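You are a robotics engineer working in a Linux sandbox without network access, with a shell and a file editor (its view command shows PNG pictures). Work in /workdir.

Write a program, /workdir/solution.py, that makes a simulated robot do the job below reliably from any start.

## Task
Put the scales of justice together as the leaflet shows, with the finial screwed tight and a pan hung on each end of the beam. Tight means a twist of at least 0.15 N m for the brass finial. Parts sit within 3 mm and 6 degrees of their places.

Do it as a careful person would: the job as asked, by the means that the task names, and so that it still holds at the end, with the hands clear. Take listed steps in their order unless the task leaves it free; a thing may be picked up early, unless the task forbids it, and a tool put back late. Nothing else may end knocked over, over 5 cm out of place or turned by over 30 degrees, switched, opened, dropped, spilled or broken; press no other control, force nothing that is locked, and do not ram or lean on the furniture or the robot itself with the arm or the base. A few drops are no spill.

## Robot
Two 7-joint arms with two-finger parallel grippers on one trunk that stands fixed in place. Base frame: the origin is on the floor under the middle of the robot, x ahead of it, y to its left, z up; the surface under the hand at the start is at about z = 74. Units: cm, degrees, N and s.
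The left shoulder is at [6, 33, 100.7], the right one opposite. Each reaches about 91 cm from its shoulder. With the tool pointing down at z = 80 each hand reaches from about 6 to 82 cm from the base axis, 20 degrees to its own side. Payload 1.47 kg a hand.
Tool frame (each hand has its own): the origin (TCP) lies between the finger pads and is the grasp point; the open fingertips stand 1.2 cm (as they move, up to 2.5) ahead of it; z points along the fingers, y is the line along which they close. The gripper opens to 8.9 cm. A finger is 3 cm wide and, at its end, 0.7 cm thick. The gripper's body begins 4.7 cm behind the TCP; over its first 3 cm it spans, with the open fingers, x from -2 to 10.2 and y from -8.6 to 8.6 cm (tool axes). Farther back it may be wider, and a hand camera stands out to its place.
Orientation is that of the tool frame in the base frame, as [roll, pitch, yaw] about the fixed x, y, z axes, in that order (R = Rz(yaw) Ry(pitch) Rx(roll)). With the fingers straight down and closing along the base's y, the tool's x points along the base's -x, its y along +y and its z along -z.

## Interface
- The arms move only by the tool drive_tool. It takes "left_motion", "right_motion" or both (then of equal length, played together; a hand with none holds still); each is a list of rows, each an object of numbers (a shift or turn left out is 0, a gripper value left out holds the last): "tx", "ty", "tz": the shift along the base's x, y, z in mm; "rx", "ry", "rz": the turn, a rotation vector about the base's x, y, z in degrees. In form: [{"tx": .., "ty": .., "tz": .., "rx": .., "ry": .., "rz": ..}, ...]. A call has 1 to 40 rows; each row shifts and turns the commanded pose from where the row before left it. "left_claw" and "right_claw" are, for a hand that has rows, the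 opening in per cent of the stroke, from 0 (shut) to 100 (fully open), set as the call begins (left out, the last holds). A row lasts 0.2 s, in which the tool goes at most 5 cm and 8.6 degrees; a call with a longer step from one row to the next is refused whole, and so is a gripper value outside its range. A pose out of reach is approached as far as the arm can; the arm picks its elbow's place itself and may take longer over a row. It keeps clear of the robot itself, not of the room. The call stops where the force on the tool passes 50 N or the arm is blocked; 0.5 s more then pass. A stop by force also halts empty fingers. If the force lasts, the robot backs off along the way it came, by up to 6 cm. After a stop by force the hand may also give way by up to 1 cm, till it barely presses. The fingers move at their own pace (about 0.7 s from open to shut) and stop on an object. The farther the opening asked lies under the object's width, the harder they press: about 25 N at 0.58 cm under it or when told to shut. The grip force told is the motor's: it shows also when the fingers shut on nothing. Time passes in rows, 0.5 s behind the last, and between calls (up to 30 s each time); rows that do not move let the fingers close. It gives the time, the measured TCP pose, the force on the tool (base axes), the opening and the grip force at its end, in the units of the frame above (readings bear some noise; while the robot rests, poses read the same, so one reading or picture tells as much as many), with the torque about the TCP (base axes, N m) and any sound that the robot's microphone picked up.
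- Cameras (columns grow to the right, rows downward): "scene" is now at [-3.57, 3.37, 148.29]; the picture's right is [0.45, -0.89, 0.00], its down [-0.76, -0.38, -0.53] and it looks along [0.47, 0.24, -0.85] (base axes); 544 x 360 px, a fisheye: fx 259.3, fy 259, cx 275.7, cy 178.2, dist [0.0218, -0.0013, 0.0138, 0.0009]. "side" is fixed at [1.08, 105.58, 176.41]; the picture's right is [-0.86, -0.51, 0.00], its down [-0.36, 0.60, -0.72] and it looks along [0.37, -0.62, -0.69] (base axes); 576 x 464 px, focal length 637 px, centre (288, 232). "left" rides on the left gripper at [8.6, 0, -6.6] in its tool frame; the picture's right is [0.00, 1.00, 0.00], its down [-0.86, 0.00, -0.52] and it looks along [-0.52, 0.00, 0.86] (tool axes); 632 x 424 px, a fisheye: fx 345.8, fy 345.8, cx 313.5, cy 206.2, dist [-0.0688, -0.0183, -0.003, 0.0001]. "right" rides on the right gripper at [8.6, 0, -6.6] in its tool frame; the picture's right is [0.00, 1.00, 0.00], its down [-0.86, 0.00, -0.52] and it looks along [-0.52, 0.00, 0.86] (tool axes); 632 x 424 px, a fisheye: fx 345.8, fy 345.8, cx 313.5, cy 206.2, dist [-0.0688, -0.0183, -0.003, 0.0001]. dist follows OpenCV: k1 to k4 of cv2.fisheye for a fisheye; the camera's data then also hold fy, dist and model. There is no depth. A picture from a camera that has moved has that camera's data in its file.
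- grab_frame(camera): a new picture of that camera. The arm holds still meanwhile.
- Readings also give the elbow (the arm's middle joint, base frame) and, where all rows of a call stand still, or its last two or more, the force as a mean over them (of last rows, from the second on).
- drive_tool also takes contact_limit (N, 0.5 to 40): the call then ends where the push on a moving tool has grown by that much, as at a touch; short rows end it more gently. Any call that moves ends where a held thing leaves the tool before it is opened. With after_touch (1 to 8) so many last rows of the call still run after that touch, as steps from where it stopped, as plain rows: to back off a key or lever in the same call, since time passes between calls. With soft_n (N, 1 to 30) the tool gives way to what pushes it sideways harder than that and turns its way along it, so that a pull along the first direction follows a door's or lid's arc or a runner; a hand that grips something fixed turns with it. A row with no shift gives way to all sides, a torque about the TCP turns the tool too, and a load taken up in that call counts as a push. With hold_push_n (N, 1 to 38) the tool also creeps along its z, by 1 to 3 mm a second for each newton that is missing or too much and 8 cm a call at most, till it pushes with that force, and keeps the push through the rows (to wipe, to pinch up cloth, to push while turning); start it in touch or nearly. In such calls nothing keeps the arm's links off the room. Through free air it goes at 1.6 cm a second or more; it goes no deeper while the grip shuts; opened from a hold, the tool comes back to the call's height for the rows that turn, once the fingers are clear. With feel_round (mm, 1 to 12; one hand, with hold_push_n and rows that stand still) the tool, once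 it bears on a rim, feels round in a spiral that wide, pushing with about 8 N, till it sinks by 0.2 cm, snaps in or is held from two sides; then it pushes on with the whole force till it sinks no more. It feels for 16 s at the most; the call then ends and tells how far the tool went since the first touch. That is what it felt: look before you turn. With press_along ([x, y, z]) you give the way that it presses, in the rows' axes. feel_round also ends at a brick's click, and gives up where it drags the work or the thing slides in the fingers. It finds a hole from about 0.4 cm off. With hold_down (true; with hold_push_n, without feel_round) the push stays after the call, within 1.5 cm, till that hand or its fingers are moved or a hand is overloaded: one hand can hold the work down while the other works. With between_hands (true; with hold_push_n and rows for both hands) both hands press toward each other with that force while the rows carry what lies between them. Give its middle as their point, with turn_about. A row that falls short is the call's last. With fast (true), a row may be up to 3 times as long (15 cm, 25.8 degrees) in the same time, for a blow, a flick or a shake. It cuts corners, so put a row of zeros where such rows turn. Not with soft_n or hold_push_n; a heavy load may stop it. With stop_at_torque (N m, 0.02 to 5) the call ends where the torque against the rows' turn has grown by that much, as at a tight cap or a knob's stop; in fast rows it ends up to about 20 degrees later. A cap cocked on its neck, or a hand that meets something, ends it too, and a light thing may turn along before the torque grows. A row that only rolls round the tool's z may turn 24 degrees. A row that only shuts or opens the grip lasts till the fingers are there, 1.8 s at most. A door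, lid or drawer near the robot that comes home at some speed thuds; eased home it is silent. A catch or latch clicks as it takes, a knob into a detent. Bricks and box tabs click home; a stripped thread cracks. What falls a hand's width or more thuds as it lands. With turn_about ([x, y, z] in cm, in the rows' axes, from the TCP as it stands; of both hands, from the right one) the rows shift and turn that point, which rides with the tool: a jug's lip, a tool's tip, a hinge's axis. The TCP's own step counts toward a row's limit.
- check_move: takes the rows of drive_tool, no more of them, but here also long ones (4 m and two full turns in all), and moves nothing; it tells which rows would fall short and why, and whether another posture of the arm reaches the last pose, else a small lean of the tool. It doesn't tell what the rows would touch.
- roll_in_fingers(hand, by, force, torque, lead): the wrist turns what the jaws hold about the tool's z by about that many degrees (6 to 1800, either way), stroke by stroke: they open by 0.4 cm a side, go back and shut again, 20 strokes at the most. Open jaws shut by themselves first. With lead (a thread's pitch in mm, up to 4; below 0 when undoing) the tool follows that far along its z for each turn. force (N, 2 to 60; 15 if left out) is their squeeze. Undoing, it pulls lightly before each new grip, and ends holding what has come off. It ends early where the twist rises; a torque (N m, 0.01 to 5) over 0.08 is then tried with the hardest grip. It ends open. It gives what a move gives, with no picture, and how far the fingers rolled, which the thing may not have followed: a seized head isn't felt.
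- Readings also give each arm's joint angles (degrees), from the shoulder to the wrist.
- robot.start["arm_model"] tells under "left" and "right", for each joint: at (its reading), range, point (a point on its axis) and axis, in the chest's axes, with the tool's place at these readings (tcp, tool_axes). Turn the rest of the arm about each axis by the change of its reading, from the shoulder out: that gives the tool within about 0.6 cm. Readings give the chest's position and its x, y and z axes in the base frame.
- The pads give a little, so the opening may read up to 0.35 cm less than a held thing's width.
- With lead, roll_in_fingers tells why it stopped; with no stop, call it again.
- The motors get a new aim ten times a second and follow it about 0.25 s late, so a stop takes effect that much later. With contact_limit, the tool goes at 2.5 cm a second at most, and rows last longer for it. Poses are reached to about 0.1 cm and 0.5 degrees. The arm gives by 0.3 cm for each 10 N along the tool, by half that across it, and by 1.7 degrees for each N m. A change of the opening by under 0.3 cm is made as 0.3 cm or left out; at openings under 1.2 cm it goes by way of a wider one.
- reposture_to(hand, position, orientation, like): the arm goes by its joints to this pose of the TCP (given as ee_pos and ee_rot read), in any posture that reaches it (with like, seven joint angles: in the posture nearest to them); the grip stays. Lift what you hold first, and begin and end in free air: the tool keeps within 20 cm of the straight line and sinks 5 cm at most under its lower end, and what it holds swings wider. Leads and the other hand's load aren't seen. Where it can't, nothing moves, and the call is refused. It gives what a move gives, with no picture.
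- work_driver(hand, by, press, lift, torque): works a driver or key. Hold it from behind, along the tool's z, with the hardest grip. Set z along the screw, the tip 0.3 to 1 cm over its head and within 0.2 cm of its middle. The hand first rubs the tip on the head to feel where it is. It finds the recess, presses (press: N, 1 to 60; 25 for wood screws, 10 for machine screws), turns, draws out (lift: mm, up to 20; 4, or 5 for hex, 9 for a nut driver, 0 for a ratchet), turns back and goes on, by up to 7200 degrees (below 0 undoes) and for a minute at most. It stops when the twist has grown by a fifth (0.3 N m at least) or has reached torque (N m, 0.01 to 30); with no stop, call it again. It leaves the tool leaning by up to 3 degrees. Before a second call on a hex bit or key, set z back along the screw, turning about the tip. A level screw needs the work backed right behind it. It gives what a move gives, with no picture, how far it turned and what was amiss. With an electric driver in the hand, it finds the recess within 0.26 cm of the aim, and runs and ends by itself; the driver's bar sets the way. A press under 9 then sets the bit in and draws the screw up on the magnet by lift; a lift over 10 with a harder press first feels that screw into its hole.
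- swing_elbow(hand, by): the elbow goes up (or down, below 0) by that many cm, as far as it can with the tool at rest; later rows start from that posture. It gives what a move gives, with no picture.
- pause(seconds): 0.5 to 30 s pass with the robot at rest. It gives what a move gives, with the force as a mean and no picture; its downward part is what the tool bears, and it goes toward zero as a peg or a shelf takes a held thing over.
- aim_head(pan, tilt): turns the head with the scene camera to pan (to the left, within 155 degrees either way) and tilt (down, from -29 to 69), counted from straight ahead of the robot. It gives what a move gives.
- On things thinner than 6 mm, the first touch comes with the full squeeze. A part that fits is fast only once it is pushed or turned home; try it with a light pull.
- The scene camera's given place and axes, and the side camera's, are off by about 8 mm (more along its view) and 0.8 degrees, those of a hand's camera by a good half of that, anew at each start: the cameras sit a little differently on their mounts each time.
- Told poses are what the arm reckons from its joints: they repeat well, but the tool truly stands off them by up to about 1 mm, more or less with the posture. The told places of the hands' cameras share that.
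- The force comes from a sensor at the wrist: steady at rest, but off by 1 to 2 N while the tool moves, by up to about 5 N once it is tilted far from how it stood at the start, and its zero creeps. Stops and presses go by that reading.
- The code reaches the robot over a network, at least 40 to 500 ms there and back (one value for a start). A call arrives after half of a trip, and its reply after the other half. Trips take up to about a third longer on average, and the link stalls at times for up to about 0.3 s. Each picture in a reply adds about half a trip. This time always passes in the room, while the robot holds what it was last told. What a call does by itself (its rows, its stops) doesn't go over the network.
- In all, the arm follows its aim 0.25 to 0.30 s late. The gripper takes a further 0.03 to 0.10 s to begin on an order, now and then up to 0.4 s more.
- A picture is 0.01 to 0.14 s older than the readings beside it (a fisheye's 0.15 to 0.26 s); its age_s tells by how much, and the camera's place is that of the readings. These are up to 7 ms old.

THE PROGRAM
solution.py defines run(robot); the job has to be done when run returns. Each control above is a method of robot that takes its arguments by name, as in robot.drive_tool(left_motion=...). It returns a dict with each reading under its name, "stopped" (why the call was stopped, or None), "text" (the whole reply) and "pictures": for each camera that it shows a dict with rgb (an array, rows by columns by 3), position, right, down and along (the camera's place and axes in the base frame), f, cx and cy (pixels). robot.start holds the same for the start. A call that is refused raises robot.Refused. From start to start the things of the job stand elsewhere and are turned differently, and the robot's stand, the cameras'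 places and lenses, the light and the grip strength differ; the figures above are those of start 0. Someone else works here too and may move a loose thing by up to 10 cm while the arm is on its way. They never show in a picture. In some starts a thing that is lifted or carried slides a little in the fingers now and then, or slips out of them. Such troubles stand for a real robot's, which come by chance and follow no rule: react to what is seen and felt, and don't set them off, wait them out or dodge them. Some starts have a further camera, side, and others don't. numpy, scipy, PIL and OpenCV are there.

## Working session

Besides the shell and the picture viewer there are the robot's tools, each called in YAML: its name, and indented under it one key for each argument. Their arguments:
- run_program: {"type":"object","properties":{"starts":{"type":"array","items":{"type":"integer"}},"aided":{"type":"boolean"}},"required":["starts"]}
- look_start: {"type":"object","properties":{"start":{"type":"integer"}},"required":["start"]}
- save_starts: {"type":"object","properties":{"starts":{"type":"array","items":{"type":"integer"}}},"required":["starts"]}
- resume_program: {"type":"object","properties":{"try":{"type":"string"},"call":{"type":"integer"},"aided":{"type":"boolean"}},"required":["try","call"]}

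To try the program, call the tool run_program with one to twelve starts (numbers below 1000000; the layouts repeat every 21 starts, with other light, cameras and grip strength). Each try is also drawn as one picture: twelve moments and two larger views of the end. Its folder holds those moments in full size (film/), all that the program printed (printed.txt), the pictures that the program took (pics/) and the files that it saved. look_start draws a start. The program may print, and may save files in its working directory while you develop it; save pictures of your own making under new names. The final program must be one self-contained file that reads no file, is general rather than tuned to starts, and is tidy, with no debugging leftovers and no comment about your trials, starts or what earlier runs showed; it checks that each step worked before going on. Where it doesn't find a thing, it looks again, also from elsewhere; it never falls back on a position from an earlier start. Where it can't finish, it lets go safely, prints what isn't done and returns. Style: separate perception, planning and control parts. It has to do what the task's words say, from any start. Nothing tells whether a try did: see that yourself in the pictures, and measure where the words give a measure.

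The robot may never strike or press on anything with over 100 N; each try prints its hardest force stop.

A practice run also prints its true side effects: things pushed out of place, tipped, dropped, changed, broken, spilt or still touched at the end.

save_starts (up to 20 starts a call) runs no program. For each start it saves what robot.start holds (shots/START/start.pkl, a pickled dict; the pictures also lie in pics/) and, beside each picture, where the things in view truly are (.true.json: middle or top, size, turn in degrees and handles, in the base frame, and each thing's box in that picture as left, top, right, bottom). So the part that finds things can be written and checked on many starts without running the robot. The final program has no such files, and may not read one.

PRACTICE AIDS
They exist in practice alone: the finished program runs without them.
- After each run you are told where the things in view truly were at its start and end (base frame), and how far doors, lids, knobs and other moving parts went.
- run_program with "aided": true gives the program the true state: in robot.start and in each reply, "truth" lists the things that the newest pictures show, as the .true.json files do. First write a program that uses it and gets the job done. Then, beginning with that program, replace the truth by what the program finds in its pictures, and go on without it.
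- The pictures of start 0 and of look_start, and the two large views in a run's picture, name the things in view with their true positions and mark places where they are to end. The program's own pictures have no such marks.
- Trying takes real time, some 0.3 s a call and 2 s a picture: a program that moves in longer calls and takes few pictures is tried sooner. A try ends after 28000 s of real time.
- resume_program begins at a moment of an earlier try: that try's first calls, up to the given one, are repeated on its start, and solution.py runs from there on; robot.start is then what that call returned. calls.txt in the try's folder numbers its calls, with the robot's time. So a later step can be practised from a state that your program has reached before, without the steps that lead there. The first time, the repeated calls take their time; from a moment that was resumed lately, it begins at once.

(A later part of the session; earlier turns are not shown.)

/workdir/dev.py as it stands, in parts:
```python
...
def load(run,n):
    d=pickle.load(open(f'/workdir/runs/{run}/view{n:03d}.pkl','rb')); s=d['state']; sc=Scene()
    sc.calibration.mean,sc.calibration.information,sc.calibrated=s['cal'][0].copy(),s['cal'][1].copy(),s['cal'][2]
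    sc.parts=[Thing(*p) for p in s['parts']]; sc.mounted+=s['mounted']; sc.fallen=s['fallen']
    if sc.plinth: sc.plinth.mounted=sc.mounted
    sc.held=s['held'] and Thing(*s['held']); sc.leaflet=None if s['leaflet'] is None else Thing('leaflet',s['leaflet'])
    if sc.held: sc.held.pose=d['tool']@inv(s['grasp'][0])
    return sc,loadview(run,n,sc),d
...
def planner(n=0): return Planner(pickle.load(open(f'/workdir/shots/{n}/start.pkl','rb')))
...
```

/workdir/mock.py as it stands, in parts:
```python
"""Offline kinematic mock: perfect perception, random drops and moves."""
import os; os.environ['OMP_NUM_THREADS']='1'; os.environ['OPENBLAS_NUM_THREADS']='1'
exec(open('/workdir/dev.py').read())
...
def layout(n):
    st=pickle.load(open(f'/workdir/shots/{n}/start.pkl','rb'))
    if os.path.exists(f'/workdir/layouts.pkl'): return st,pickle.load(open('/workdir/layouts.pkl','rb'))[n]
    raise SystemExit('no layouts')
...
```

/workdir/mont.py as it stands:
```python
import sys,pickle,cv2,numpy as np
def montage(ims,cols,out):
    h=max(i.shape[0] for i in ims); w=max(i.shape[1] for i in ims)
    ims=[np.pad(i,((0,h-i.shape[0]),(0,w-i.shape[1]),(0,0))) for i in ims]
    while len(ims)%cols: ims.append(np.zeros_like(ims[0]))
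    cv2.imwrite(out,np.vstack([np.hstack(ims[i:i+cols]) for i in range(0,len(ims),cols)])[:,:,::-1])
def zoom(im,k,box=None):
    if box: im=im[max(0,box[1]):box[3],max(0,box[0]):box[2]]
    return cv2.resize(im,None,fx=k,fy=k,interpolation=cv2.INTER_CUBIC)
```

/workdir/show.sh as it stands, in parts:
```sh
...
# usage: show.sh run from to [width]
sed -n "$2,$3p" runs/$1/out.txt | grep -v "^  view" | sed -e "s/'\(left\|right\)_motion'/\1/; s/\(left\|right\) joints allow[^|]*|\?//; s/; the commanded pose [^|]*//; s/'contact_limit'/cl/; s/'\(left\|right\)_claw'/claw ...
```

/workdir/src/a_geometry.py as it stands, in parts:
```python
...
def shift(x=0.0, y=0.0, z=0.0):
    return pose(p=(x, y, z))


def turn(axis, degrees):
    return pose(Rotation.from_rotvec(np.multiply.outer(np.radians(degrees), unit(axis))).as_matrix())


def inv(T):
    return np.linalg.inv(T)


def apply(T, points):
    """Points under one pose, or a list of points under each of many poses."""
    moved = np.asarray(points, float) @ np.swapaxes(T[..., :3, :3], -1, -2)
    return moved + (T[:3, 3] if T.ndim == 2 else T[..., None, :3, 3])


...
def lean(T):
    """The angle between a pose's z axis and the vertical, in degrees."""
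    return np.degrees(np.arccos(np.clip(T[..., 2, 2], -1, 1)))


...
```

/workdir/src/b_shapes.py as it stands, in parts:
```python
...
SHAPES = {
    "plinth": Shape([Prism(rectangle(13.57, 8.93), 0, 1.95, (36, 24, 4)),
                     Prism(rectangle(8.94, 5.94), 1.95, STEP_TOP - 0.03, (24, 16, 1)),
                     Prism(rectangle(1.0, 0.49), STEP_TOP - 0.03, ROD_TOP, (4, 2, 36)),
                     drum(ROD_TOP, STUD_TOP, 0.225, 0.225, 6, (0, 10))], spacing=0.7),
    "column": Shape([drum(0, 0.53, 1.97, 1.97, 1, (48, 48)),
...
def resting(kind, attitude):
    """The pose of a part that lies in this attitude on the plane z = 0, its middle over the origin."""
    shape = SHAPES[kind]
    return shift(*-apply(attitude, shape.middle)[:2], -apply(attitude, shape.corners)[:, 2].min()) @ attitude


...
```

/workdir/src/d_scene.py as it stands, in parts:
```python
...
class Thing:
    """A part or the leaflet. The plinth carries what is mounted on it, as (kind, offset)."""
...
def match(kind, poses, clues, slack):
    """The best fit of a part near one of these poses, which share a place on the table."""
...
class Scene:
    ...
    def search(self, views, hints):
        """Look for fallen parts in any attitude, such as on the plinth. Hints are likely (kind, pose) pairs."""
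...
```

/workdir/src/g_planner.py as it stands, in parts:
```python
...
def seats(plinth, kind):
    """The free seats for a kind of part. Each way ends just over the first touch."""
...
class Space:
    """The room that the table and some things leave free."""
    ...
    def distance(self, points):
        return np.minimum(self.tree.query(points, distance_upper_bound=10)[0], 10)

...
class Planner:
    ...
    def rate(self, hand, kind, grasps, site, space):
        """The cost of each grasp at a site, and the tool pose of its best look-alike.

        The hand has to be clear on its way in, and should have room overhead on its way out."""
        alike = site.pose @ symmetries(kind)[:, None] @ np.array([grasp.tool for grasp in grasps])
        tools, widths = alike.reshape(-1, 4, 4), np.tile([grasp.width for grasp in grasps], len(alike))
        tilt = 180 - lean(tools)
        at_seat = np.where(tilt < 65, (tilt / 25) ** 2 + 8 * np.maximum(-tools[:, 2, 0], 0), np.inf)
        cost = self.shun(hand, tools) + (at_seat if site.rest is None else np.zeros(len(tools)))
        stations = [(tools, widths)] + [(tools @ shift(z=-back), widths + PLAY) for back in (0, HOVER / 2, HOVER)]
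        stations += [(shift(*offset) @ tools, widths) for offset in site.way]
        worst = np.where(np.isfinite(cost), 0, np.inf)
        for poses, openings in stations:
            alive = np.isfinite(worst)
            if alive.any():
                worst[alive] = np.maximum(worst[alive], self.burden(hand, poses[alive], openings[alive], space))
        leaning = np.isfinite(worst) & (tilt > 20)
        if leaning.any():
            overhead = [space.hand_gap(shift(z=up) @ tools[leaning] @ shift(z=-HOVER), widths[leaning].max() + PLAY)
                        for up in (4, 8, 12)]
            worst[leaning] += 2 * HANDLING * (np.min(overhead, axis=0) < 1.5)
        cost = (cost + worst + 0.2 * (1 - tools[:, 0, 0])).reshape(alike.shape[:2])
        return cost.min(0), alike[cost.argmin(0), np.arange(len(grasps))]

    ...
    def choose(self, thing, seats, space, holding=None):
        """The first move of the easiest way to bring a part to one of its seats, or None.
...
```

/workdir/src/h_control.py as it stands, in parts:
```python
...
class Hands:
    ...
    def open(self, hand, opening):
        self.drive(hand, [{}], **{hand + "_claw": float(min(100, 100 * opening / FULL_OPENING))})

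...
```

run_program:
  starts: [48,33,35,55,56,57,58,59,60,61,62,63]
  aided: true

```text
start 48: the program ran to its end; ended at 774 s after 285 calls; force stops 0; side effects: none; picture: runs/026_start48/film.png
truly, at the start (base frame, cm): marble plinth middle [65.4, 21.3, 82.2], turned 159.0 degrees; reeded column middle [46.3, 24.5, 79.5], turned 150.0 degrees; balance beam middle [71.2, -4.0, 75.2], turned 85.0 degrees; hanging pan middle [57.0, 37.1, 78.3], turned -1.0 degrees; hanging pan middle [61.5, -3.2, 78.3], turned -38.0 degrees; brass finial middle [79.7, 13.8, 75.2], turned 76.0 degrees
truly, at the end (base frame, cm): marble plinth middle [65.4, 21.3, 82.2], turned 159.0 degrees; reeded column middle [65.4, 21.3, 82.5], turned 136.0 degrees; balance beam middle [65.4, 21.3, 89.2], turned -21.0 degrees; hanging pan middle [73.2, 18.1, 85.8], turned -22.0 degrees; hanging pan middle [57.5, 24.3, 85.8], turned -21.0 degrees; brass finial middle [65.4, 21.3, 90.9], turned 29.0 degrees
finial DROP | beam DROP | The scales are put together.
VERDICT OK [0.2 1. ]

start 33: the program ran to its end; ended at 1077 s after 410 calls; force stops 0; side effects: none; picture: runs/026_start33/film.png
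truly, at the start (base frame, cm): marble plinth middle [67.3, 26.1, 82.2], turned 8.0 degrees; reeded column middle [56.6, 9.3, 79.5], turned -103.0 degrees; balance beam middle [70.1, 12.4, 75.2], turned -7.0 degrees; hanging pan middle [70.5, 51.1, 78.3], turned 138.0 degrees; hanging pan middle [62.2, -8.1, 78.3], turned 46.0 degrees; brass finial middle [47.1, 18.1, 75.2], turned 80.0 degrees
truly, at the end (base frame, cm): marble plinth middle [67.3, 26.1, 82.2], turned 8.0 degrees; reeded column middle [67.3, 26.1, 82.5], turned -105.0 degrees; balance beam middle [67.3, 26.1, 89.2], turned 7.0 degrees; hanging pan middle [58.9, 25.0, 85.8], turned 8.0 degrees; hanging pan middle [75.7, 27.1, 85.8], turned 7.0 degrees; brass finial middle [67.3, 26.1, 90.9], turned 78.0 degrees
finial DROP | finial DROP | finial DROP | finial DROP | finial DROP | finial DROP | right hand could not rise high enough for its arm to swing freely | finial DROP | The scales are put together.
VERDICT OK [0.18 1.  ]

start 35: the program ran to its end; ended at 1536 s after 576 calls; force stops 0; side effects: none; picture: runs/026_start35/film.png
truly, at the start (base frame, cm): marble plinth middle [53.5, 11.9, 82.2], turned 136.0 degrees; reeded column middle [72.9, 25.7, 79.5], turned -65.0 degrees; balance beam middle [53.7, -18.7, 75.2], turned 141.0 degrees; hanging pan middle [75.6, 8.9, 78.3], turned 81.0 degrees; hanging pan middle [68.8, -1.0, 78.3], turned 113.0 degrees; brass finial middle [62.8, 24.1, 75.2], turned 156.0 degrees
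truly, at the end (base frame, cm): marble plinth middle [53.5, 11.5, 82.2], turned 137.0 degrees; reeded column middle [53.4, 11.5, 82.5], turned -111.0 degrees; balance beam middle [53.5, 11.5, 89.2], turned 137.0 degrees; hanging pan middle [59.6, 5.7, 85.8], turned 135.0 degrees; hanging pan middle [47.3, 17.3, 85.8], turned -43.0 degrees; brass finial middle [53.5, 11.5, 90.9], turned 140.0 degrees
column DROP | beam DROP | pan DROP | pan DROP | pan DROP | pan has shifted in fingers | The scales are put together.
VERDICT OK [0.12 2.  ]

start 55: the program ran to its end; ended at 672 s after 230 calls; force stops 0; side effects: none; picture: runs/026_start55/film.png
truly, at the start (base frame, cm): marble plinth middle [63.7, 10.7, 82.2], turned -162.0 degrees; reeded column middle [50.7, 13.2, 79.5], turned 100.0 degrees; balance beam middle [81.6, -3.5, 75.2], turned 96.0 degrees; hanging pan middle [75.4, 28.4, 78.3], turned 56.0 degrees; hanging pan middle [57.1, -5.9, 78.3], turned -129.0 degrees; brass finial middle [61.6, 29.0, 75.2], turned -58.0 degrees
truly, at the end (base frame, cm): marble plinth middle [63.7, 11.0, 82.2], turned -160.0 degrees; reeded column middle [63.7, 11.1, 82.5], turned 130.0 degrees; balance beam middle [63.7, 11.0, 89.2], turned 19.0 degrees; hanging pan middle [71.7, 13.8, 85.8], turned 20.0 degrees; hanging pan middle [55.7, 8.2, 85.8], turned -161.0 degrees; brass finial middle [63.7, 11.0, 90.9], turned 115.0 degrees
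The scales are put together.
VERDICT OK [0.11 1.  ]

start 56: the program ran to its end; ended at 856 s after 315 calls; force stops 0; side effects: none; picture: runs/026_start56/film.png
truly, at the start (base frame, cm): marble plinth middle [53.5, 11.9, 82.2], turned 136.0 degrees; reeded column middle [72.9, 25.7, 79.5], turned -65.0 degrees; balance beam middle [53.7, -18.7, 75.2], turned 141.0 degrees; hanging pan middle [75.6, 8.9, 78.3], turned 81.0 degrees; hanging pan middle [68.8, -1.0, 78.3], turned 113.0 degrees; brass finial middle [62.8, 24.1, 75.2], turned 156.0 degrees
truly, at the end (base frame, cm): marble plinth middle [53.8, 11.7, 82.2], turned 134.0 degrees; reeded column middle [53.7, 11.7, 82.5], turned -113.0 degrees; balance beam middle [53.8, 11.7, 89.2], turned 135.0 degrees; hanging pan middle [47.9, 17.7, 85.8], turned 133.0 degrees; hanging pan middle [59.7, 5.6, 85.8], turned 136.0 degrees; brass finial middle [53.8, 11.7, 90.9], turned -163.0 degrees
finial DROP | finial DROP | finial has to be taken another way | finial DROP | The scales are put together.
VERDICT OK [0.11 2.  ]

start 57: the program ran to its end; ended at 1113 s after 425 calls; force stops 0; side effects: none; picture: runs/026_start57/film.png
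truly, at the start (base frame, cm): marble plinth middle [69.3, 12.2, 82.2], turned 162.0 degrees; reeded column middle [71.0, 24.1, 79.5], turned -61.0 degrees; balance beam middle [77.9, -5.5, 75.2], turned 85.0 degrees; hanging pan middle [54.0, 25.7, 78.3], turned 164.0 degrees; hanging pan middle [57.1, -7.7, 78.3], turned 79.0 degrees; brass finial middle [58.1, 6.1, 75.2], turned -75.0 degrees
truly, at the end (base frame, cm): marble plinth middle [69.3, 12.2, 82.2], turned 161.0 degrees; reeded column middle [69.3, 12.3, 82.5], turned -50.0 degrees; balance beam middle [69.4, 12.3, 89.2], turned -19.0 degrees; hanging pan middle [61.3, 14.9, 85.8], turned 162.0 degrees; hanging pan middle [77.4, 9.6, 85.8], turned 161.0 degrees; brass finial middle [69.3, 12.2, 90.9], turned 42.0 degrees
column DROP | column DROP | finial DROP | finial has to be taken another way | finial DROP | pan DROP | pan DROP | The scales are put together.
VERDICT OK [0.18 1.  ]

start 58: the program ran to its end; ended at 1656 s after 626 calls; force stops 0; side effects: none; picture: runs/026_start58/film.png
truly, at the start (base frame, cm): marble plinth middle [53.8, -8.2, 82.2], turned 80.0 degrees; reeded column middle [66.1, 29.8, 79.5], turned 146.0 degrees; balance beam middle [70.7, -7.2, 75.2], turned 120.0 degrees; hanging pan middle [47.3, 20.3, 78.3], turned -180.0 degrees; hanging pan middle [52.8, -24.6, 78.3], turned 53.0 degrees; brass finial middle [67.0, 11.9, 75.2], turned 149.0 degrees
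truly, at the end (base frame, cm): marble plinth middle [44.8, -3.7, 82.2], turned 82.0 degrees; reeded column middle [44.9, -3.7, 82.5], turned 178.0 degrees; balance beam middle [44.8, -3.7, 89.2], turned -98.0 degrees; hanging pan middle [43.7, -12.1, 85.8], turned -98.0 degrees; hanging pan middle [46.1, 4.8, 85.8], turned 82.0 degrees; brass finial middle [44.8, -3.7, 90.9], turned 55.0 degrees
column DROP | column DROP | beam DROP | beam DROP | beam DROP | beam DROP | beam is not where it was | pan DROP | pan DROP | pan has shifted in fingers | The scales are put together.
VERDICT OK [0.14 0.  ]

start 59: the program ran to its end; ended at 543 s after 195 calls; force stops 0; side effects: none; picture: runs/026_start59/film.png
truly, at the start (base frame, cm): marble plinth middle [65.3, 30.8, 82.2], turned 110.0 degrees; reeded column middle [53.5, 38.1, 79.5], turned 92.0 degrees; balance beam middle [53.3, -13.8, 75.2], turned 14.0 degrees; hanging pan middle [64.7, 46.3, 78.3], turned 94.0 degrees; hanging pan middle [68.8, 8.5, 78.3], turned -1.0 degrees; brass finial middle [55.5, 46.1, 75.2], turned -151.0 degrees
truly, at the end (base frame, cm): marble plinth middle [65.3, 30.8, 82.2], turned 110.0 degrees; reeded column middle [65.3, 30.8, 82.5], turned 22.0 degrees; balance beam middle [65.3, 30.8, 89.2], turned -70.0 degrees; hanging pan middle [62.4, 38.8, 85.8], turned 110.0 degrees; hanging pan middle [68.1, 22.8, 85.8], turned 110.0 degrees; brass finial middle [65.3, 30.8, 90.9], turned 102.0 degrees
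fingers closed to 0.0 cm where finial should be | The scales are put together.
VERDICT OK [0.11 0.  ]

start 60: the program ran to its end; ended at 593 s after 207 calls; force stops 0; side effects: none; picture: runs/026_start60/film.png
truly, at the start (base frame, cm): marble plinth middle [68.5, 5.4, 82.2], turned -9.0 degrees; reeded column middle [67.9, 33.0, 79.5], turned 103.0 degrees; balance beam middle [75.1, -11.7, 75.2], turned 108.0 degrees; hanging pan middle [73.2, 22.6, 78.3], turned -8.0 degrees; hanging pan middle [61.0, -25.1, 78.3], turned 92.0 degrees; brass finial middle [53.2, 13.0, 75.2], turned 128.0 degrees
truly, at the end (base frame, cm): marble plinth middle [68.5, 5.4, 82.2], turned -9.0 degrees; reeded column middle [68.6, 5.4, 82.5], turned 103.0 degrees; balance beam middle [68.5, 5.4, 89.2], turned 171.0 degrees; hanging pan middle [76.8, 4.0, 85.8], turned -10.0 degrees; hanging pan middle [60.2, 6.6, 85.8], turned 171.0 degrees; brass finial middle [68.5, 5.4, 90.9], turned 104.0 degrees
fingers closed to 0.0 cm where beam should be | fingers closed to 0.0 cm where beam should be | The scales are put together.
VERDICT OK [0.16 1.  ]

start 61: the program ran to its end; ended at 838 s after 303 calls; force stops 0; side effects: none; picture: runs/026_start61/film.png
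truly, at the start (base frame, cm): marble plinth middle [35.9, 19.9, 82.2], turned -39.0 degrees; reeded column middle [56.1, 10.9, 79.5], turned -52.0 degrees; balance beam middle [47.4, -1.0, 75.2], turned 146.0 degrees; hanging pan middle [67.7, 23.6, 78.3], turned -83.0 degrees; hanging pan middle [69.6, -26.0, 78.3], turned -167.0 degrees; brass finial middle [48.2, 11.9, 75.2], turned -165.0 degrees
truly, at the end (base frame, cm): marble plinth middle [35.8, 19.8, 82.2], turned -39.0 degrees; reeded column middle [35.7, 19.8, 82.5], turned -107.0 degrees; balance beam middle [35.8, 19.8, 89.2], turned 141.0 degrees; hanging pan middle [29.2, 25.2, 85.8], turned -39.0 degrees; hanging pan middle [42.4, 14.5, 85.8], turned -39.0 degrees; brass finial middle [35.8, 19.8, 90.9], turned -28.0 degrees
finial did not come down on table | finial DROP | finial DROP | pan DROP | The scales are put together.
VERDICT OK [0.1 0. ]

start 62: the program ran to its end; ended at 660 s after 198 calls; force stops 0; side effects: none; picture: runs/026_start62/film.png
truly, at the start (base frame, cm): marble plinth middle [64.3, 14.3, 82.2], turned 17.0 degrees; reeded column middle [56.4, 43.5, 79.5], turned 65.0 degrees; balance beam middle [45.4, 7.7, 75.2], turned -178.0 degrees; hanging pan middle [65.3, 33.3, 78.3], turned -74.0 degrees; hanging pan middle [70.1, -15.0, 78.3], turned -60.0 degrees; brass finial middle [63.9, 43.3, 75.2], turned -55.0 degrees
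truly, at the end (base frame, cm): marble plinth middle [64.2, 14.3, 82.2], turned 16.0 degrees; reeded column middle [64.1, 14.3, 82.5], turned 83.0 degrees; balance beam middle [64.2, 14.4, 89.2], turned -164.0 degrees; hanging pan middle [56.1, 12.0, 85.8], turned -163.0 degrees; hanging pan middle [72.5, 16.7, 85.8], turned 16.0 degrees; brass finial middle [64.2, 14.3, 90.9], turned 92.0 degrees
left hand stayed 0.6 cm and 0 degrees short (stopped in row 16 (left hand): force on tool changed by as much as was asked; commanded pose now lies on row's line, as far along as tool got) | beam is not where it was | The scales are put together.
VERDICT OK [0.14 1.  ]

start 63: the program ran to its end; ended at 1065 s after 469 calls; force stops 0; side effects: none; picture: runs/026_start63/film.png
truly, at the start (base frame, cm): marble plinth middle [66.9, 18.5, 82.2], turned -72.0 degrees; reeded column middle [76.3, 30.9, 79.5], turned -131.0 degrees; balance beam middle [46.7, 16.6, 75.2], turned 3.0 degrees; hanging pan middle [59.5, 62.9, 78.3], turned -24.0 degrees; hanging pan middle [54.7, -2.0, 78.3], turned 138.0 degrees; brass finial middle [66.5, 37.7, 75.2], turned 56.0 degrees
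truly, at the end (base frame, cm): marble plinth middle [66.9, 18.5, 82.2], turned -72.0 degrees; reeded column middle [66.9, 18.4, 82.5], turned 162.0 degrees; balance beam middle [66.9, 18.5, 89.2], turned -72.0 degrees; hanging pan middle [59.5, 62.9, 78.3], turned -24.0 degrees; hanging pan middle [45.8, 16.0, 78.3], turned 90.0 degrees; brass finial middle [58.1, -0.1, 75.2], turned -62.0 degrees
finial DROP | finial DROP | finial DROP | finial is not where it was | finial DROP | finial DROP | finial DROP | finial DROP | finial DROP | finial DROP | Not done: finial, tightening, pan, pan, inspection
VERDICT FAIL [37.39 90.  ]
```

```bash
cd /workdir; grep -v "^  view\|_confirm\|route\|survey\|deviation" runs/026_start63/out.txt | awk '/beam sits/{f=1} f' | grep -B1 -A1 "choose\|claw': 0.0\|left the fing\|locate_held\|lower" | sed -e "s/'\(left\|right\)_motion'/\1/; s/\(left\|right\) joints allow[^|]*|\?//; s/; the commanded pose [^|]*//; s/'contact_limit'/cl/; s/'\(left\|right\)_claw'/claw/; s/, / /g; s/ T-\?[0-9.]* w/ w/; s/ J\[[^]]*\]//" | grep "choose\|claw: 0.0\|held thing\|locate_held\|lower" | cut -c1-210
```

```text
  choose (7.8s) finial cost 13.8 left w2.45 tool [66.05 37.08 76.68] tilt 0 -> table [47.66 16.96 75.21] yaw -150.0 lean 90.0
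   #71 t=155 drive {left: 1 claw: 0.0} -> p[65.9 37.16 76.57] r[-180.0 0.0 -124.1] F[0.1 0.0 0.3] w2.50 
   #72 t=158 drive {left: 30} -> p[50.51 32.28 87.72] r[178.9 1.5 -102.2] F[0.2 0.0 0.1] w0.00  heard: thud | stopped in row 9 (left hand): the held thing left the tool
  choose (7.0s) finial cost 13.3 right w2.45 tool [37.35 15.45 76.68] tilt 0 -> table [ 63.92 -16.    75.21] yaw 180.0 lean 90.0
   #104 t=234 drive {right: 1 claw: 0.0} -> p[37.5 15.29 76.64] r[179.8 0.0 -60.3] F[0.0 0.1 0.1] w2.30 
   #105 t=237 drive {right: 20} -> p[50.29 4.61 87.67] r[178.9 0.3 -36.0] F[0.1 0.2 0.3] w0.00  heard: thud | stopped in row 10 (right hand): the held thing left the tool
  choose (4.5s) finial cost 10.1 left w2.45 tool [48.47 15.35 76.77] tilt 60 -> table [42.   16.   73.98] yaw 0.0 lean 0.0
   #133 t=304 drive {left: 1 claw: 0.0} -> p[48.62 15.46 76.81] r[179.8 -60.1 68.4] F[-0.2 -0.1 0.4] w2.30 
  locate_held (0.9s) [42.03 16.05 76.77] yaw -15.0 lean 0.8 in tool [0.13 0.02 3.18] fit 0.67
  lower (2.5s) finial over 0.17
  choose (3.6s) finial cost 4.1 left w2.45 tool [41.82 16.05 76.88] tilt 0 -> seat [66.93 18.45 89.43] yaw 108.0 lean 0.0
   #148 t=334 drive {left: 1 claw: 0.0} -> p[41.81 16.11 76.79] r[-179.7 0.2 0.2] F[0.3 0.2 0.1] w2.50 
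   #149 t=337 drive {left: 16} -> p[54.27 15.17 98.8] r[173.6 1.1 0.6] F[-0.2 0.1 -0.2] w0.00  heard: thud | stopped in row 11 (left hand): the held thing left the tool
  choose (0.0s) None
  choose (5.1s) finial cost 13.2 right w2.45 tool [51.55 -4.84 77.79] tilt 7 -> table [ 51.92 -12.    75.21] yaw 180.0 lean 90.0
  choose (8.4s) pan cost 4.1 left w2.20 tool [54.84 -1.79 84.18] tilt 0 -> table [46.   16.   73.98] yaw 90.0 lean 0.0
   #216 t=487 drive {left: 1 claw: 0.0} -> p[55.03 -1.69 84.18] r[179.9 0.1 47.5] F[0.0 -0.1 -0.3] w2.21 
  locate_held (0.6s) [45.99 15.94 76.65] yaw -90.1 lean 0.2 in tool [ 0.   -0.03 10.06] fit 0.88
  lower (2.1s) pan over 0.18
  choose (4.9s) finial cost 13.3 right w2.45 tool [51.55 -4.84 77.79] tilt 7 -> table [55.92 -4.   75.21] yaw 180.0 lean 90.0
  choose (4.9s) finial cost 9.5 right w2.45 tool [50.6  -3.71 77.12] tilt 30 -> table [54.   -4.   73.98] yaw 0.0 lean 0.0
   #262 t=589 drive {right: 1 claw: 0.0} -> p[50.69 -4.02 77.07] r[-179.9 29.8 126.9] F[-0.2 0.2 0.7] w2.30 
   #263 t=591 drive {right: 27} -> p[50.76 -4.0 88.56] r[175.6 18.9 120.3] F[-0.1 0.3 0.3] w0.00  heard: thud | stopped in row 7 (right hand): the held thing left the tool
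  choose (6.7s) finial cost 9.2 left w2.45 tool [43.94  2.43 77.12] tilt 30 -> table [ 50.   -16.    73.98] yaw 0.0 lean 0.0
   #291 t=655 drive {left: 1 claw: 0.0} -> p[43.98 2.47 77.07] r[-179.9 29.9 -50.7] F[0.3 -0.1 -0.4] w2.30 
  locate_held (0.3s) [ 49.9  -15.99  76.54] yaw 135.2 lean 0.5 in tool [-1.3   0.    2.88] fit 0.72
  lower (2.2s) finial over 0.11
  choose (1.0s) finial cost 4.1 left w2.45 tool [ 50.05 -16.16  76.88] tilt 0 -> seat [66.93 18.44 89.43] yaw 108.0 lean 0.0
   #306 t=684 drive {left: 1 claw: 0.0} -> p[50.1 -16.08 76.83] r[-180.0 0.1 0.0] F[0.2 0.3 -0.1] w2.30 
   #307 t=688 drive {left: 19} -> p[63.27 4.58 95.21] r[179.6 1.2 2.9] F[0.1 -0.1 -0.5] w0.00  heard: thud | stopped in row 14 (left hand): the held thing left the tool
  choose (5.1s) finial cost 13.3 left w2.45 tool [61.14  3.73 77.06] tilt 20 -> table [ 48.08 -16.    75.21] yaw 0.0 lean 90.0
   #337 t=759 drive {left: 1 claw: 0.0} -> p[61.33 3.82 77.03] r[-179.9 -19.9 36.2] F[0.0 -0.1 -0.4] w2.30 
   #338 t=761 drive {left: 15} -> p[54.56 -7.78 88.15] r[-179.4 -19.0 16.4] F[0.5 0.0 -0.1] w0.00  heard: thud | stopped in row 9 (left hand): the held thing left the tool
  choose (11.3s) finial cost 13.5 right w2.45 tool [64.93 -1.97 77.06] tilt 20 -> table [52.34 -3.04 75.21] yaw -30.0 lean 90.0
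   #368 t=834 drive {right: 1 claw: 0.0} -> p[64.91 -2.08 77.05] r[179.9 -19.9 55.5] F[-0.1 0.3 0.8] w2.30 
  locate_held (0.2s) [52.19 -3.02 77.51] yaw 157.0 lean 89.6 in tool [-1.08  0.    1.76] fit 0.69
  lower (2.5s) finial over -0.09
  choose (4.9s) finial cost 9.2 right w2.45 tool [54.79 -4.49 77.12] tilt 30 -> table [54.   -4.   73.98] yaw 0.0 lean 0.0
   #383 t=866 drive {right: 1 claw: 0.0} -> p[54.68 -4.34 77.17] r[179.9 29.8 -29.4] F[-0.1 0.7 0.7] w2.30 
   #384 t=868 drive {right: 22} -> p[54.68 -4.21 87.18] r[-179.9 29.5 -29.3] F[0.0 0.8 0.3] w0.00  stopped in row 5 (right hand): the held thing left the tool
  choose (4.3s) finial cost 9.4 right w2.45 tool [54.32 -4.77 77.12] tilt 30 -> table [54.   -4.   73.98] yaw 0.0 lean 0.0
   #414 t=936 drive {right: 1 claw: 0.0} -> p[54.35 -4.83 77.2] r[179.8 30.2 -14.4] F[-0.3 0.7 0.6] w2.30 
   #415 t=940 drive {right: 21} -> p[52.16 -4.44 79.23] r[179.8 -59.9 15.1] F[-0.3 0.3 0.3] w0.00  stopped in row 21 (right hand): the held thing left the tool
  choose (1.2s) finial cost 4.1 left w2.45 tool [53.01 -2.18 76.88] tilt 0 -> seat [66.93 18.45 89.43] yaw 108.0 lean 0.0
   #445 t=1010 drive {left: 1 claw: 0.0} -> p[53.17 -2.09 76.85] r[-180.0 -0.1 0.0] F[0.2 0.5 0.2] w2.30 
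   #446 t=1012 drive {left: 15} -> p[53.15 -2.06 90.15] r[-180.0 0.0 0.0] F[0.4 0.3 -0.5] w0.00  stopped in row 6 (left hand): the held thing left the tool
```

```bash
cd /workdir; cat > t2.py <<'E'
import glob,re,numpy as np,collections
# per carry: kind, carried, outcome
tot=collections.defaultdict(lambda:[0,0,0.0])
for f in sorted(glob.glob('runs/02[3-6]*/out.txt')):
    s=open(f).read()
    if 'has left the fingers' not in s: continue
    L=s.split('\n'); kind=None; held=None; out=[]
    for l in L:
        m=re.match(r'  (choose|drag) \(\S+\) (\w+) cost \S+ (\w+) w(\S+) .* tilt (\d+) -> (\w+)',l)
        if m and not held: kind=m.group(2); dest=m.group(6); tilt=m.group(5); w=m.group(4)
        m=re.match(r'   #\d+ t=(\d+) .* w([\d.]+) J',l)
        if m:
            t=int(m.group(1))
            if "_claw': 0.0" in l and float(m.group(2))>0.2 and not held and 'roll_' not in prev: held=(kind,t)
            elif held and ('held thing left' in l or ('_claw' in l and "_claw': 0.0" not in l)):
                drop='held thing left' in l or float(re.search(r' w([\d.]+) J',prev).group(1))<0.1
                out.append('%s%s:%d%s'%(held[0][0],dest[0],t-held[1],'!' if drop else '')); k=tot[held[0],dest]; k[0]+=1;k[1]+=drop;k[2]+=t-held[1]; held=None
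            prev=l
    print(f[5:16],' '.join(out))
for k,v in sorted(tot.items()): print(k,v)
E
python3 t2.py
```

```text
023_start21 cs:25 bs:16 ft:4! ft:23 ft:12 fs:15 ps:2! ps:24 ps:26
023_start22 cs:25 bs:5! bs:15 ft:13 ft:12 fs:4! fs:17 ps:26 ps:27
023_start30 cs:23 bs:15 ft:10 ft:2! ft:14 fs:13 ps:8! ps:26 ps:20
023_start36 cs:2! ct:2! ct:12 ct:12 cs:24 bs:2! bt:11 bt:10 bs:2! bs:32! fs:17 ps:25 ps:27
024_start33 cs:26 bs:33 ft:13 fs:14 ps:26 ps:7! ps:28
024_start35 cs:24 bs:21 ft:9! ft:11 ft:1! ft:12 fs:14 ps:21 ps:25
024_start38 cs:25 bs:16 ft:2! ft:4! ft:15 fs:1! fs:33 ps:30 ps:38 ps:28
024_start39 cs:4! ct:18! ct:12 cs:27 bt:4 bs:15 ft:14 fs:2! ft:14 fs:15 ps:26 ps:2! pt:5 pt:5 pt:4 pt:6 pt:6 pt:4 pt:7 pt:7 pt:27 ps:3!
024_start41 cs:23 bs:14 ft:3! ft:6! ft:13 fs:3! ft:12 fs:24 ps:23 ps:3! ps:30
025_start33 cs:24 bs:30 ft:5! ft:15 fs:19 ps:25 ps:4! pt:7 pt:4 pt:28 ps:50 ps:32
025_start35 cs:2! ct:85 ct:15 cs:43! bs:1 bs:19 ft:10! ft:13 fs:2! fs:14 ps:22 ps:24
025_start39 cs:25 bt:4 bs:34 fs:17 ps:24 ps:2! ps:25
025_start46 cs:44 bs:20 ft:12 ft:13 fs:14 ps:22 ps:3! ps:22
025_start47 pt:5 cs:26 bs:2! bs:3! bs:17 ft:14 fs:17 pt:3! pt:30 pt:4! ps:29
025_start48 ft:12 cs:3! ct:14 cs:3! ct:3! ct:4! ct:13 cs:25 bs:15 ft:5! ft:4!
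025_start54 cs:23 bs:1! bs:14 ft:2! ft:5! fs:2! fs:2! ft:12 fs:14 ps:24 ps:28
026_start33 cs:25 bs:30 ft:3! ft:4! ft:14 fs:2! fs:3! ft:2! ft:10! fs:3! fs:15 ps:25 ps:31
026_start35 cs:2! cs:25 bs:3! bs:15 ft:17 fs:14 ps:2! pt:2! pt:6! pt:4 pt:12 ps:24 pt:6 pt:6 pt:27 ps:42
026_start48 ft:5! cs:25 bs:2! bt:11 bs:16 ft:12 fs:14 ps:26 ps:29
026_start56 cs:24 bs:19 ft:5! ft:5! ft:2! fs:35 ps:41 ps:24
026_start57 cs:3! ct:13 ct:2! ct:12 cs:25 bs:19 ft:2! ft:12 ft:2! ft:13 fs:14 ps:3! ps:4! ps:22 ps:33
026_start58 cs:2! ct:11 ct:14 cs:45! bs:1! bt:2! bt:3 bt:2! bt:12 bt:2! bt:10 bs:15 ft:16 fs:14 ps:2! pt:26 pt:6! pt:41 ps:24
026_start61 cs:23 bs:21 ft:23! ft:10 ft:2! ft:12 fs:14 ps:3! ps:31 ps:32
026_start63 cs:25 bs:16 ft:3! ft:3! ft:13 fs:3! pt:11 ft:2! ft:11 fs:4! ft:2! ft:12 ft:2! ft:4! fs:2!
('beam', 'seat') [34, 10, 499.0]
('beam', 'table') [11, 3, 71.0]
('column', 'seat') [32, 10, 670.0]
('column', 'table') [16, 5, 242.0]
('finial', 'seat') [35, 13, 410.0]
('finial', 'table') [64, 32, 564.0]
('pan', 'seat') [57, 14, 1235.0]
('pan', 'table') [21, 5, 264.0]
('plinth', 'table') [6, 0, 35.0]
```

```bash
cd /workdir; cat > t3.py <<'E'
from dev import *
import re,collections
out=collections.defaultdict(list)
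for f in sorted(glob.glob('runs/02[4-6]*/out.txt')):
    s=open(f).read(); run=f.split('/')[1]
    if 'has left the fingers' not in s: continue
    L=s.split('\n'); first=False
    for i,l in enumerate(L):
        if "_claw': 0.0" in l: first=True
        if l.startswith('  locate_held'):
            n=int(L[i-1].split()[1]); d=pickle.load(open(f'runs/{run}/view{n:03d}.pkl','rb')); st=d['state']; k=st['held'][0]
            T=d['tool']@inv(st['grasp'][0]); m=apply(T,SHAPES[k].middle)
            tr=[x for x in d['truth'] if k in x['name']]
            if not tr: continue
            tr=min(tr,key=lambda x:np.linalg.norm(m-x['centre'])); e=(tr['centre']-m)@d['tool'][:3,:3]
            if first or np.linalg.norm(e)>0.3: out[k].append((run,n,first,e.round(2),round(abs(tr['tilt']-min(lean(T),180-lean(T))))))
            first=False
for k,v in out.items():
    print(k,len(v))
    for x in v:
        if np.linalg.norm(x[3])>0.25 or x[4]>5: print('   ',*x)
E
python3 t3.py
```

```text
column 36
    024_start33 8 True [0.18 0.   0.42] 0
    024_start35 8 True [-0.08  0.02  0.42] 1
    024_start39 15 True [-0.14 -0.    0.51] 7
    025_start35 15 True [-0.36  0.02  0.71] 14
    025_start35 16 False [-0.34 -0.02  0.76] 13
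    025_start35 17 False [-0.37  0.01  0.73] 14
    025_start35 18 False [-0.41 -0.01  0.74] 12
    025_start35 19 False [-0.33  0.08  0.72] 12
    025_start35 20 False [-0.33 -0.01  0.76] 11
    025_start35 21 False [-0.33 -0.    0.7 ] 9
    026_start57 15 True [-0.2  -0.01  0.48] 5
    026_start57 25 True [ 0.02 -0.01  0.65] 2
beam 23
    024_start41 12 True [-0.11 -0.05  0.22] 0
    025_start48 57 True [-0.11  0.05  0.31] 1
    026_start57 32 True [-0.26  0.01  0.66] 1
finial 46
    024_start35 33 True [-0.22  0.01  0.12] 3
    024_start39 36 True [0.17 0.11 0.19] 1
    024_start41 40 True [ 0.25 -0.04  0.17] 3
    025_start46 19 True [0.15 0.19 0.1 ] 3
    026_start57 54 True [-0.31 -0.    0.21] 2
    026_start61 34 True [ 0.01 -0.11  0.26] 2
pan 48
    024_start38 63 False [ 0.27  0.11 -0.19] 1
    025_start33 54 True [ 0.24 -0.07  0.06] 1
    025_start33 55 False [0.07 0.   0.35] 3
    025_start39 54 True [0.07 0.18 0.24] 2
    025_start47 49 True [-0.14 -0.02  0.62] 1
    026_start35 95 True [-0.04  0.28  0.05] 4
    026_start35 117 True [0.01 0.08 0.32] 6
    026_start35 122 False [-0.13 -0.04  0.3 ] 1
    026_start56 56 False [-0.09 -0.17  0.29] 1
    026_start57 83 True [ 0.28 -0.39  0.37] 6
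    026_start57 84 False [ 0.18 -0.29  0.09] 6
```

```bash
cd /workdir; cat > t2.py <<'E'
import glob,re,numpy as np,collections
from scipy.spatial.transform import Rotation
for f in sorted(glob.glob('runs/02[0-6]*/out.txt')):
    L=open(f).read().split('\n'); dest=None
    for i,l in enumerate(L):
        m=re.match(r'  (choose|drag) \(\S+\) (\w+) cost (\S+) (\w+) w(\S+) .* tilt (\d+) -> (\w+)',l)
        if m: kind,cost,tilt,dest=m.group(2),m.group(3),m.group(6),m.group(7)
        if l.startswith('   #') and "'contact_limit': 3.0" in l and dest=='seat':
            r=eval(re.search(r' r(\[[^\]]*\])',l).group(1)); t=np.degrees(np.arccos(-Rotation.from_euler('xyz',r,degrees=True).as_matrix()[2,2]))
            if t>20: print(f[5:16],kind,'cost',cost,'pick tilt',tilt,'seat tilt %.0f'%t,L[i+1][:40] if 'lower' in L[i+1] else '', 'FEEL' if any('feel_round' in x for x in L[i:i+3]) else '',[x for x in L[i:i+30] if not x.startswith(' ')][:1])
E
python3 t2.py; grep -h "choose.*finial" runs/02[4-6]*/out.txt | awk '{print $5,$(NF-9),$(NF-8),$(NF-7),$(NF-6),$NF}' | sed 's/\[.*\]//' | awk '{c=int($1); print c}' | sort -n | uniq -c | paste -s
```

```text
020_start21 column cost 5.8 pick tilt 25 seat tilt 25   ['the column sits 1.0 mm and 0.1 degrees from its place']
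020_start21 column cost 5.8 pick tilt 25 seat tilt 25   ['the column sits 1.0 mm and 0.1 degrees from its place']
020_start21 beam cost 20.2 pick tilt 0 seat tilt 90  FEEL ['the beam did not go home, trying again']
020_start23 column cost 5.8 pick tilt 25 seat tilt 25  FEEL ['the column did not go home, trying again']
020_start23 column cost 5.8 pick tilt 25 seat tilt 25  FEEL ['the column did not go home, trying again']
020_start23 column cost 5.8 pick tilt 25 seat tilt 25  FEEL ['the column did not go home, trying again']
020_start23 column cost 5.8 pick tilt 25 seat tilt 25  FEEL ['the column did not go home, trying again']
020_start23 column cost 5.8 pick tilt 25 seat tilt 24  FEEL ['the column did not go home, trying again']
020_start23 column cost 5.8 pick tilt 25 seat tilt 24  FEEL ['the column did not go home, trying again']
020_start23 column cost 5.8 pick tilt 25 seat tilt 24  FEEL ['the column did not go home, trying again']
020_start23 column cost 5.8 pick tilt 25 seat tilt 24  FEEL ['the column did not go home, trying again']
020_start23 column cost 5.8 pick tilt 25 seat tilt 23  FEEL ['the column did not go home, trying again']
020_start23 column cost 5.8 pick tilt 25 seat tilt 23  FEEL ['the column did not go home, trying again']
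020_start23 column cost 5.8 pick tilt 25 seat tilt 23   ['the column did not go home, trying again']
020_start24 column cost 5.8 pick tilt 25 seat tilt 24   ['the column sits 0.8 mm and 0.0 degrees from its place']
020_start24 column cost 5.8 pick tilt 25 seat tilt 24   ['the column sits 0.8 mm and 0.0 degrees from its place']
021_start32 pan cost 9.8 pick tilt 40 seat tilt 40   ['the pan sits 0.8 mm and 0.2 degrees from its place']
022_start26 pan cost 9.3 pick tilt 40 seat tilt 40   ['the pan sits 0.8 mm and 0.7 degrees from its place']
022_start27 beam cost 8.8 pick tilt 30 seat tilt 30   ['the beam sits 0.8 mm and 0.3 degrees from its place']
022_start34 beam cost 8.0 pick tilt 30 seat tilt 29   ['the beam sits 0.6 mm and 0.2 degrees from its place']
022_start36 beam cost 12.9 pick tilt 45 seat tilt 45   ['the beam sits 1.3 mm and 0.3 degrees from its place']
022_start36 pan cost 8.3 pick tilt 25 seat tilt 24   ['the pan sits 1.7 mm and 2.2 degrees from its place']
023_start29 column cost 5.8 pick tilt 25 seat tilt 25   ['the column sits 2.6 mm and 0.1 degrees from its place']
023_start29 column cost 5.8 pick tilt 25 seat tilt 25   ['the column sits 2.6 mm and 0.1 degrees from its place']
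023_start29 beam cost 8.9 pick tilt 30 seat tilt 29   ['the beam sits 0.4 mm and 0.4 degrees from its place']
023_start36 finial cost 12.6 pick tilt 30 seat tilt 62   ['the finial sits 0.1 mm and 0.1 degrees from its place']
024_start39 column cost 5.9 pick tilt 25 seat tilt 23   ['the column sits 1.1 mm and 0.1 degrees from its place']
024_start39 column cost 5.9 pick tilt 25 seat tilt 23   lower (18.8s) column over 0.13  ['the column sits 1.1 mm and 0.1 degrees from its place']
024_start41 pan cost 7.0 pick tilt 25 seat tilt 24   lower (3.8s) pan over 0.19  ['the pan sits 1.2 mm and 0.5 degrees from its place']
025_start39 finial cost 11.9 pick tilt 30 seat tilt 61   lower (2.8s) finial over -0.02  ['the finial sits 0.0 mm and 0.4 degrees from its place']
025_start39 pan cost 8.1 pick tilt 25 seat tilt 25   lower (3.9s) pan over 0.52  ['the pan sits 1.6 mm and 2.1 degrees from its place']
025_start48 beam cost 8.8 pick tilt 30 seat tilt 30   lower (3.6s) beam over 0.16  ['the beam sits 0.8 mm and 0.3 degrees from its place']
025_start50 column cost 5.8 pick tilt 25 seat tilt 24   ['the column sits 2.9 mm and 0.2 degrees from its place']
025_start50 column cost 5.8 pick tilt 25 seat tilt 24   lower (13.6s) column over 0.96  ['the column sits 2.9 mm and 0.2 degrees from its place']
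025_start50 beam cost 8.9 pick tilt 30 seat tilt 30   lower (4.9s) beam over 0.13  ['the beam sits 0.5 mm and 0.3 degrees from its place']
025_start52 beam cost 8.5 pick tilt 30 seat tilt 30   lower (5.0s) beam over 0.08  ['the beam sits 0.7 mm and 0.1 degrees from its place']
025_start53 pan cost 9.8 pick tilt 40 seat tilt 40   lower (3.4s) pan over 0.20  ['the pan sits 0.6 mm and 0.8 degrees from its place']
026_start55 beam cost 8.5 pick tilt 30 seat tilt 26   lower (2.5s) beam over 2.36 FEEL ['the beam sits 0.6 mm and 0.2 degrees from its place']
026_start57 beam cost 13.0 pick tilt 45 seat tilt 46   lower (3.2s) beam over 0.03  ['the beam sits 0.3 mm and 0.2 degrees from its place']
026_start57 pan cost 8.8 pick tilt 25 seat tilt 25   lower (2.4s) pan over 1.58 FEEL ['the pan sits 0.9 mm and 0.5 degrees from its place']
026_start60 pan cost 8.2 pick tilt 25 seat tilt 25   lower (3.3s) pan over 0.48  ['the pan sits 1.1 mm and 0.3 degrees from its place']
026_start62 pan cost 8.4 pick tilt 25 seat tilt 26   lower (4.6s) pan over 0.38  ['the pan sits 2.0 mm and 3.8 degrees from its place']
     44 4	      5 5	      2 6	     31 9	     21 10	      9 11	      2 12	     21 13	      2 14	      1 15	      1 16
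```

```bash
cd /workdir; cat > t3.py <<'E'
import os; os.environ['OMP_NUM_THREADS']='1'
from mock import *
import collections
lay=pickle.load(open('layouts.pkl','rb')); rng=np.random.default_rng(1); K=float(sys.argv[1])
src=open('src/g_planner.py').read().replace('(tilt / 25) ** 2 + 8','(tilt / %f) ** 2 + 8'%K); exec(src)
C=collections.Counter()
for n in range(21):
    P=planner(n); parts=[Thing(k,T.copy()) for k,T in lay[n]]
    pl=[p for p in parts if p.kind=='plinth'][0]; pl.mounted=[('column',shift(z=3)),('beam',shift(z=14))]
    fin=[p for p in parts if p.kind=='finial'][0]; rest=[p for p in parts if p.kind in('plinth','pan','leaflet')]; sp=Space(rest,74); out=[]
    for j in range(3):
        if j:
            while True:
                fin.pose=shift(rng.uniform(40,70),rng.uniform(-20,40),74)@turn(Z,rng.uniform(0,360))@resting('finial',turn(Y,90))
                if sp.distance(fin.cloud).min()>3: break
        m=P.choose(fin,seats(pl,'finial'),sp)
        c='none' if m is None else 1 if m.site.rest is None else 2 if lean(m.site.pose)<10 else 3
        C[c]+=1; out.append('%s %s %.1f t%.0f'%(c,m.hand[0],m.cost,180-lean(m.tool)) if m else 'none')
    print(n,out,flush=True)
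print(C)
E
(python3 t3.py 25 > v/m0.txt 2>&1 &) ; timeout 570 python3 t3.py 45 > v/m1.txt 2>&1; sleep 20; paste v/m0.txt v/m1.txt
```

```text
0 ['3 l 14.1 t15', '2 l 10.4 t30', '2 r 10.6 t30']	0 ['3 l 14.1 t15', '2 l 10.4 t30', '2 r 10.6 t30']
1 ['3 l 13.3 t0', '2 r 9.1 t60', '2 r 9.7 t30']	1 ['3 l 13.3 t0', '2 r 9.1 t60', '2 r 9.7 t30']
2 ['2 l 10.6 t30', '2 l 10.1 t30', '2 l 11.2 t30']	2 ['2 l 10.6 t30', '2 l 10.1 t30', '2 l 11.2 t30']
3 ['3 l 13.3 t20', '3 r 13.1 t0', '3 l 13.2 t0']	3 ['3 l 13.3 t20', '3 r 13.1 t0', '3 l 13.2 t0']
4 ['3 l 13.4 t0', '2 r 9.9 t30', '2 r 9.5 t30']	4 ['3 l 13.4 t0', '2 r 9.9 t30', '2 r 9.5 t30']
5 ['2 l 11.8 t30', '2 r 10.5 t30', '2 l 11.2 t30']	5 ['2 l 11.8 t30', '2 r 10.5 t30', '2 l 11.2 t30']
6 ['none', '2 r 10.2 t60', '3 l 13.5 t0']	6 ['none', '2 r 10.2 t60', '3 l 13.5 t0']
7 ['2 l 11.0 t60', '2 r 12.0 t30', '3 l 15.4 t20']	7 ['2 l 11.0 t60', '2 r 12.0 t30', '3 l 15.4 t20']
8 ['2 l 9.3 t30', '3 r 13.3 t0', '2 r 9.2 t60']	8 ['2 l 9.3 t30', '3 r 13.3 t0', '2 r 9.2 t60']
9 ['3 r 13.3 t20', '2 l 9.4 t30', '2 l 9.6 t30']	9 ['3 r 13.3 t20', '2 l 9.4 t30', '2 l 9.6 t30']
10 ['2 l 10.4 t30', '2 l 10.3 t30', '3 r 14.2 t0']	10 ['2 l 10.4 t30', '2 l 10.3 t30', '3 r 14.2 t0']
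11 ['3 l 13.4 t0', '2 r 9.5 t30', '2 l 9.0 t60']	11 ['3 l 13.4 t0', '2 r 9.5 t30', '2 l 9.0 t60']
12 ['2 l 10.3 t30', '2 r 9.9 t30', '2 r 9.7 t30']	12 ['2 l 10.3 t30', '2 r 9.9 t30', '2 r 9.7 t30']
13 ['3 l 13.2 t0', '2 l 9.4 t30', '3 r 13.4 t20']	13 ['3 l 13.2 t0', '2 l 9.4 t30', '3 r 13.4 t20']
14 ['2 l 10.7 t30', '2 l 9.3 t30', '2 l 9.1 t60']	14 ['2 l 10.7 t30', '2 l 9.3 t30', '2 l 9.1 t60']
15 ['1 r 12.4 t30', '2 r 10.3 t60', '2 r 10.7 t60']	15 ['1 r 12.4 t30', '2 r 10.3 t60', '2 r 10.7 t60']
16 ['2 l 11.4 t30', '3 l 14.1 t0', '3 l 14.0 t0']	16 ['2 l 11.4 t30', '3 l 14.1 t0', '3 l 14.0 t0']
17 ['2 l 11.0 t30', '3 l 13.3 t0', '2 l 9.2 t30']	17 ['2 l 11.0 t30', '3 l 13.3 t0', '2 l 9.2 t30']
18 ['2 l 11.4 t30', '2 l 10.6 t30', '3 r 14.5 t0']	18 ['2 l 11.4 t30', '2 l 10.6 t30', '3 r 14.5 t0']
19 ['3 l 13.2 t0', '3 l 13.4 t0', '3 l 13.2 t0']	19 ['3 l 13.2 t0', '3 l 13.4 t0', '3 l 13.2 t0']
20 ['3 l 13.4 t20', '2 r 9.4 t30', '2 l 9.4 t30']	20 ['3 l 13.4 t20', '2 r 9.4 t30', '2 l 9.4 t30']
Counter({2: 39, 3: 22, 'none': 1, 1: 1})	Counter({2: 39, 3: 22, 'none': 1, 1: 1})
```

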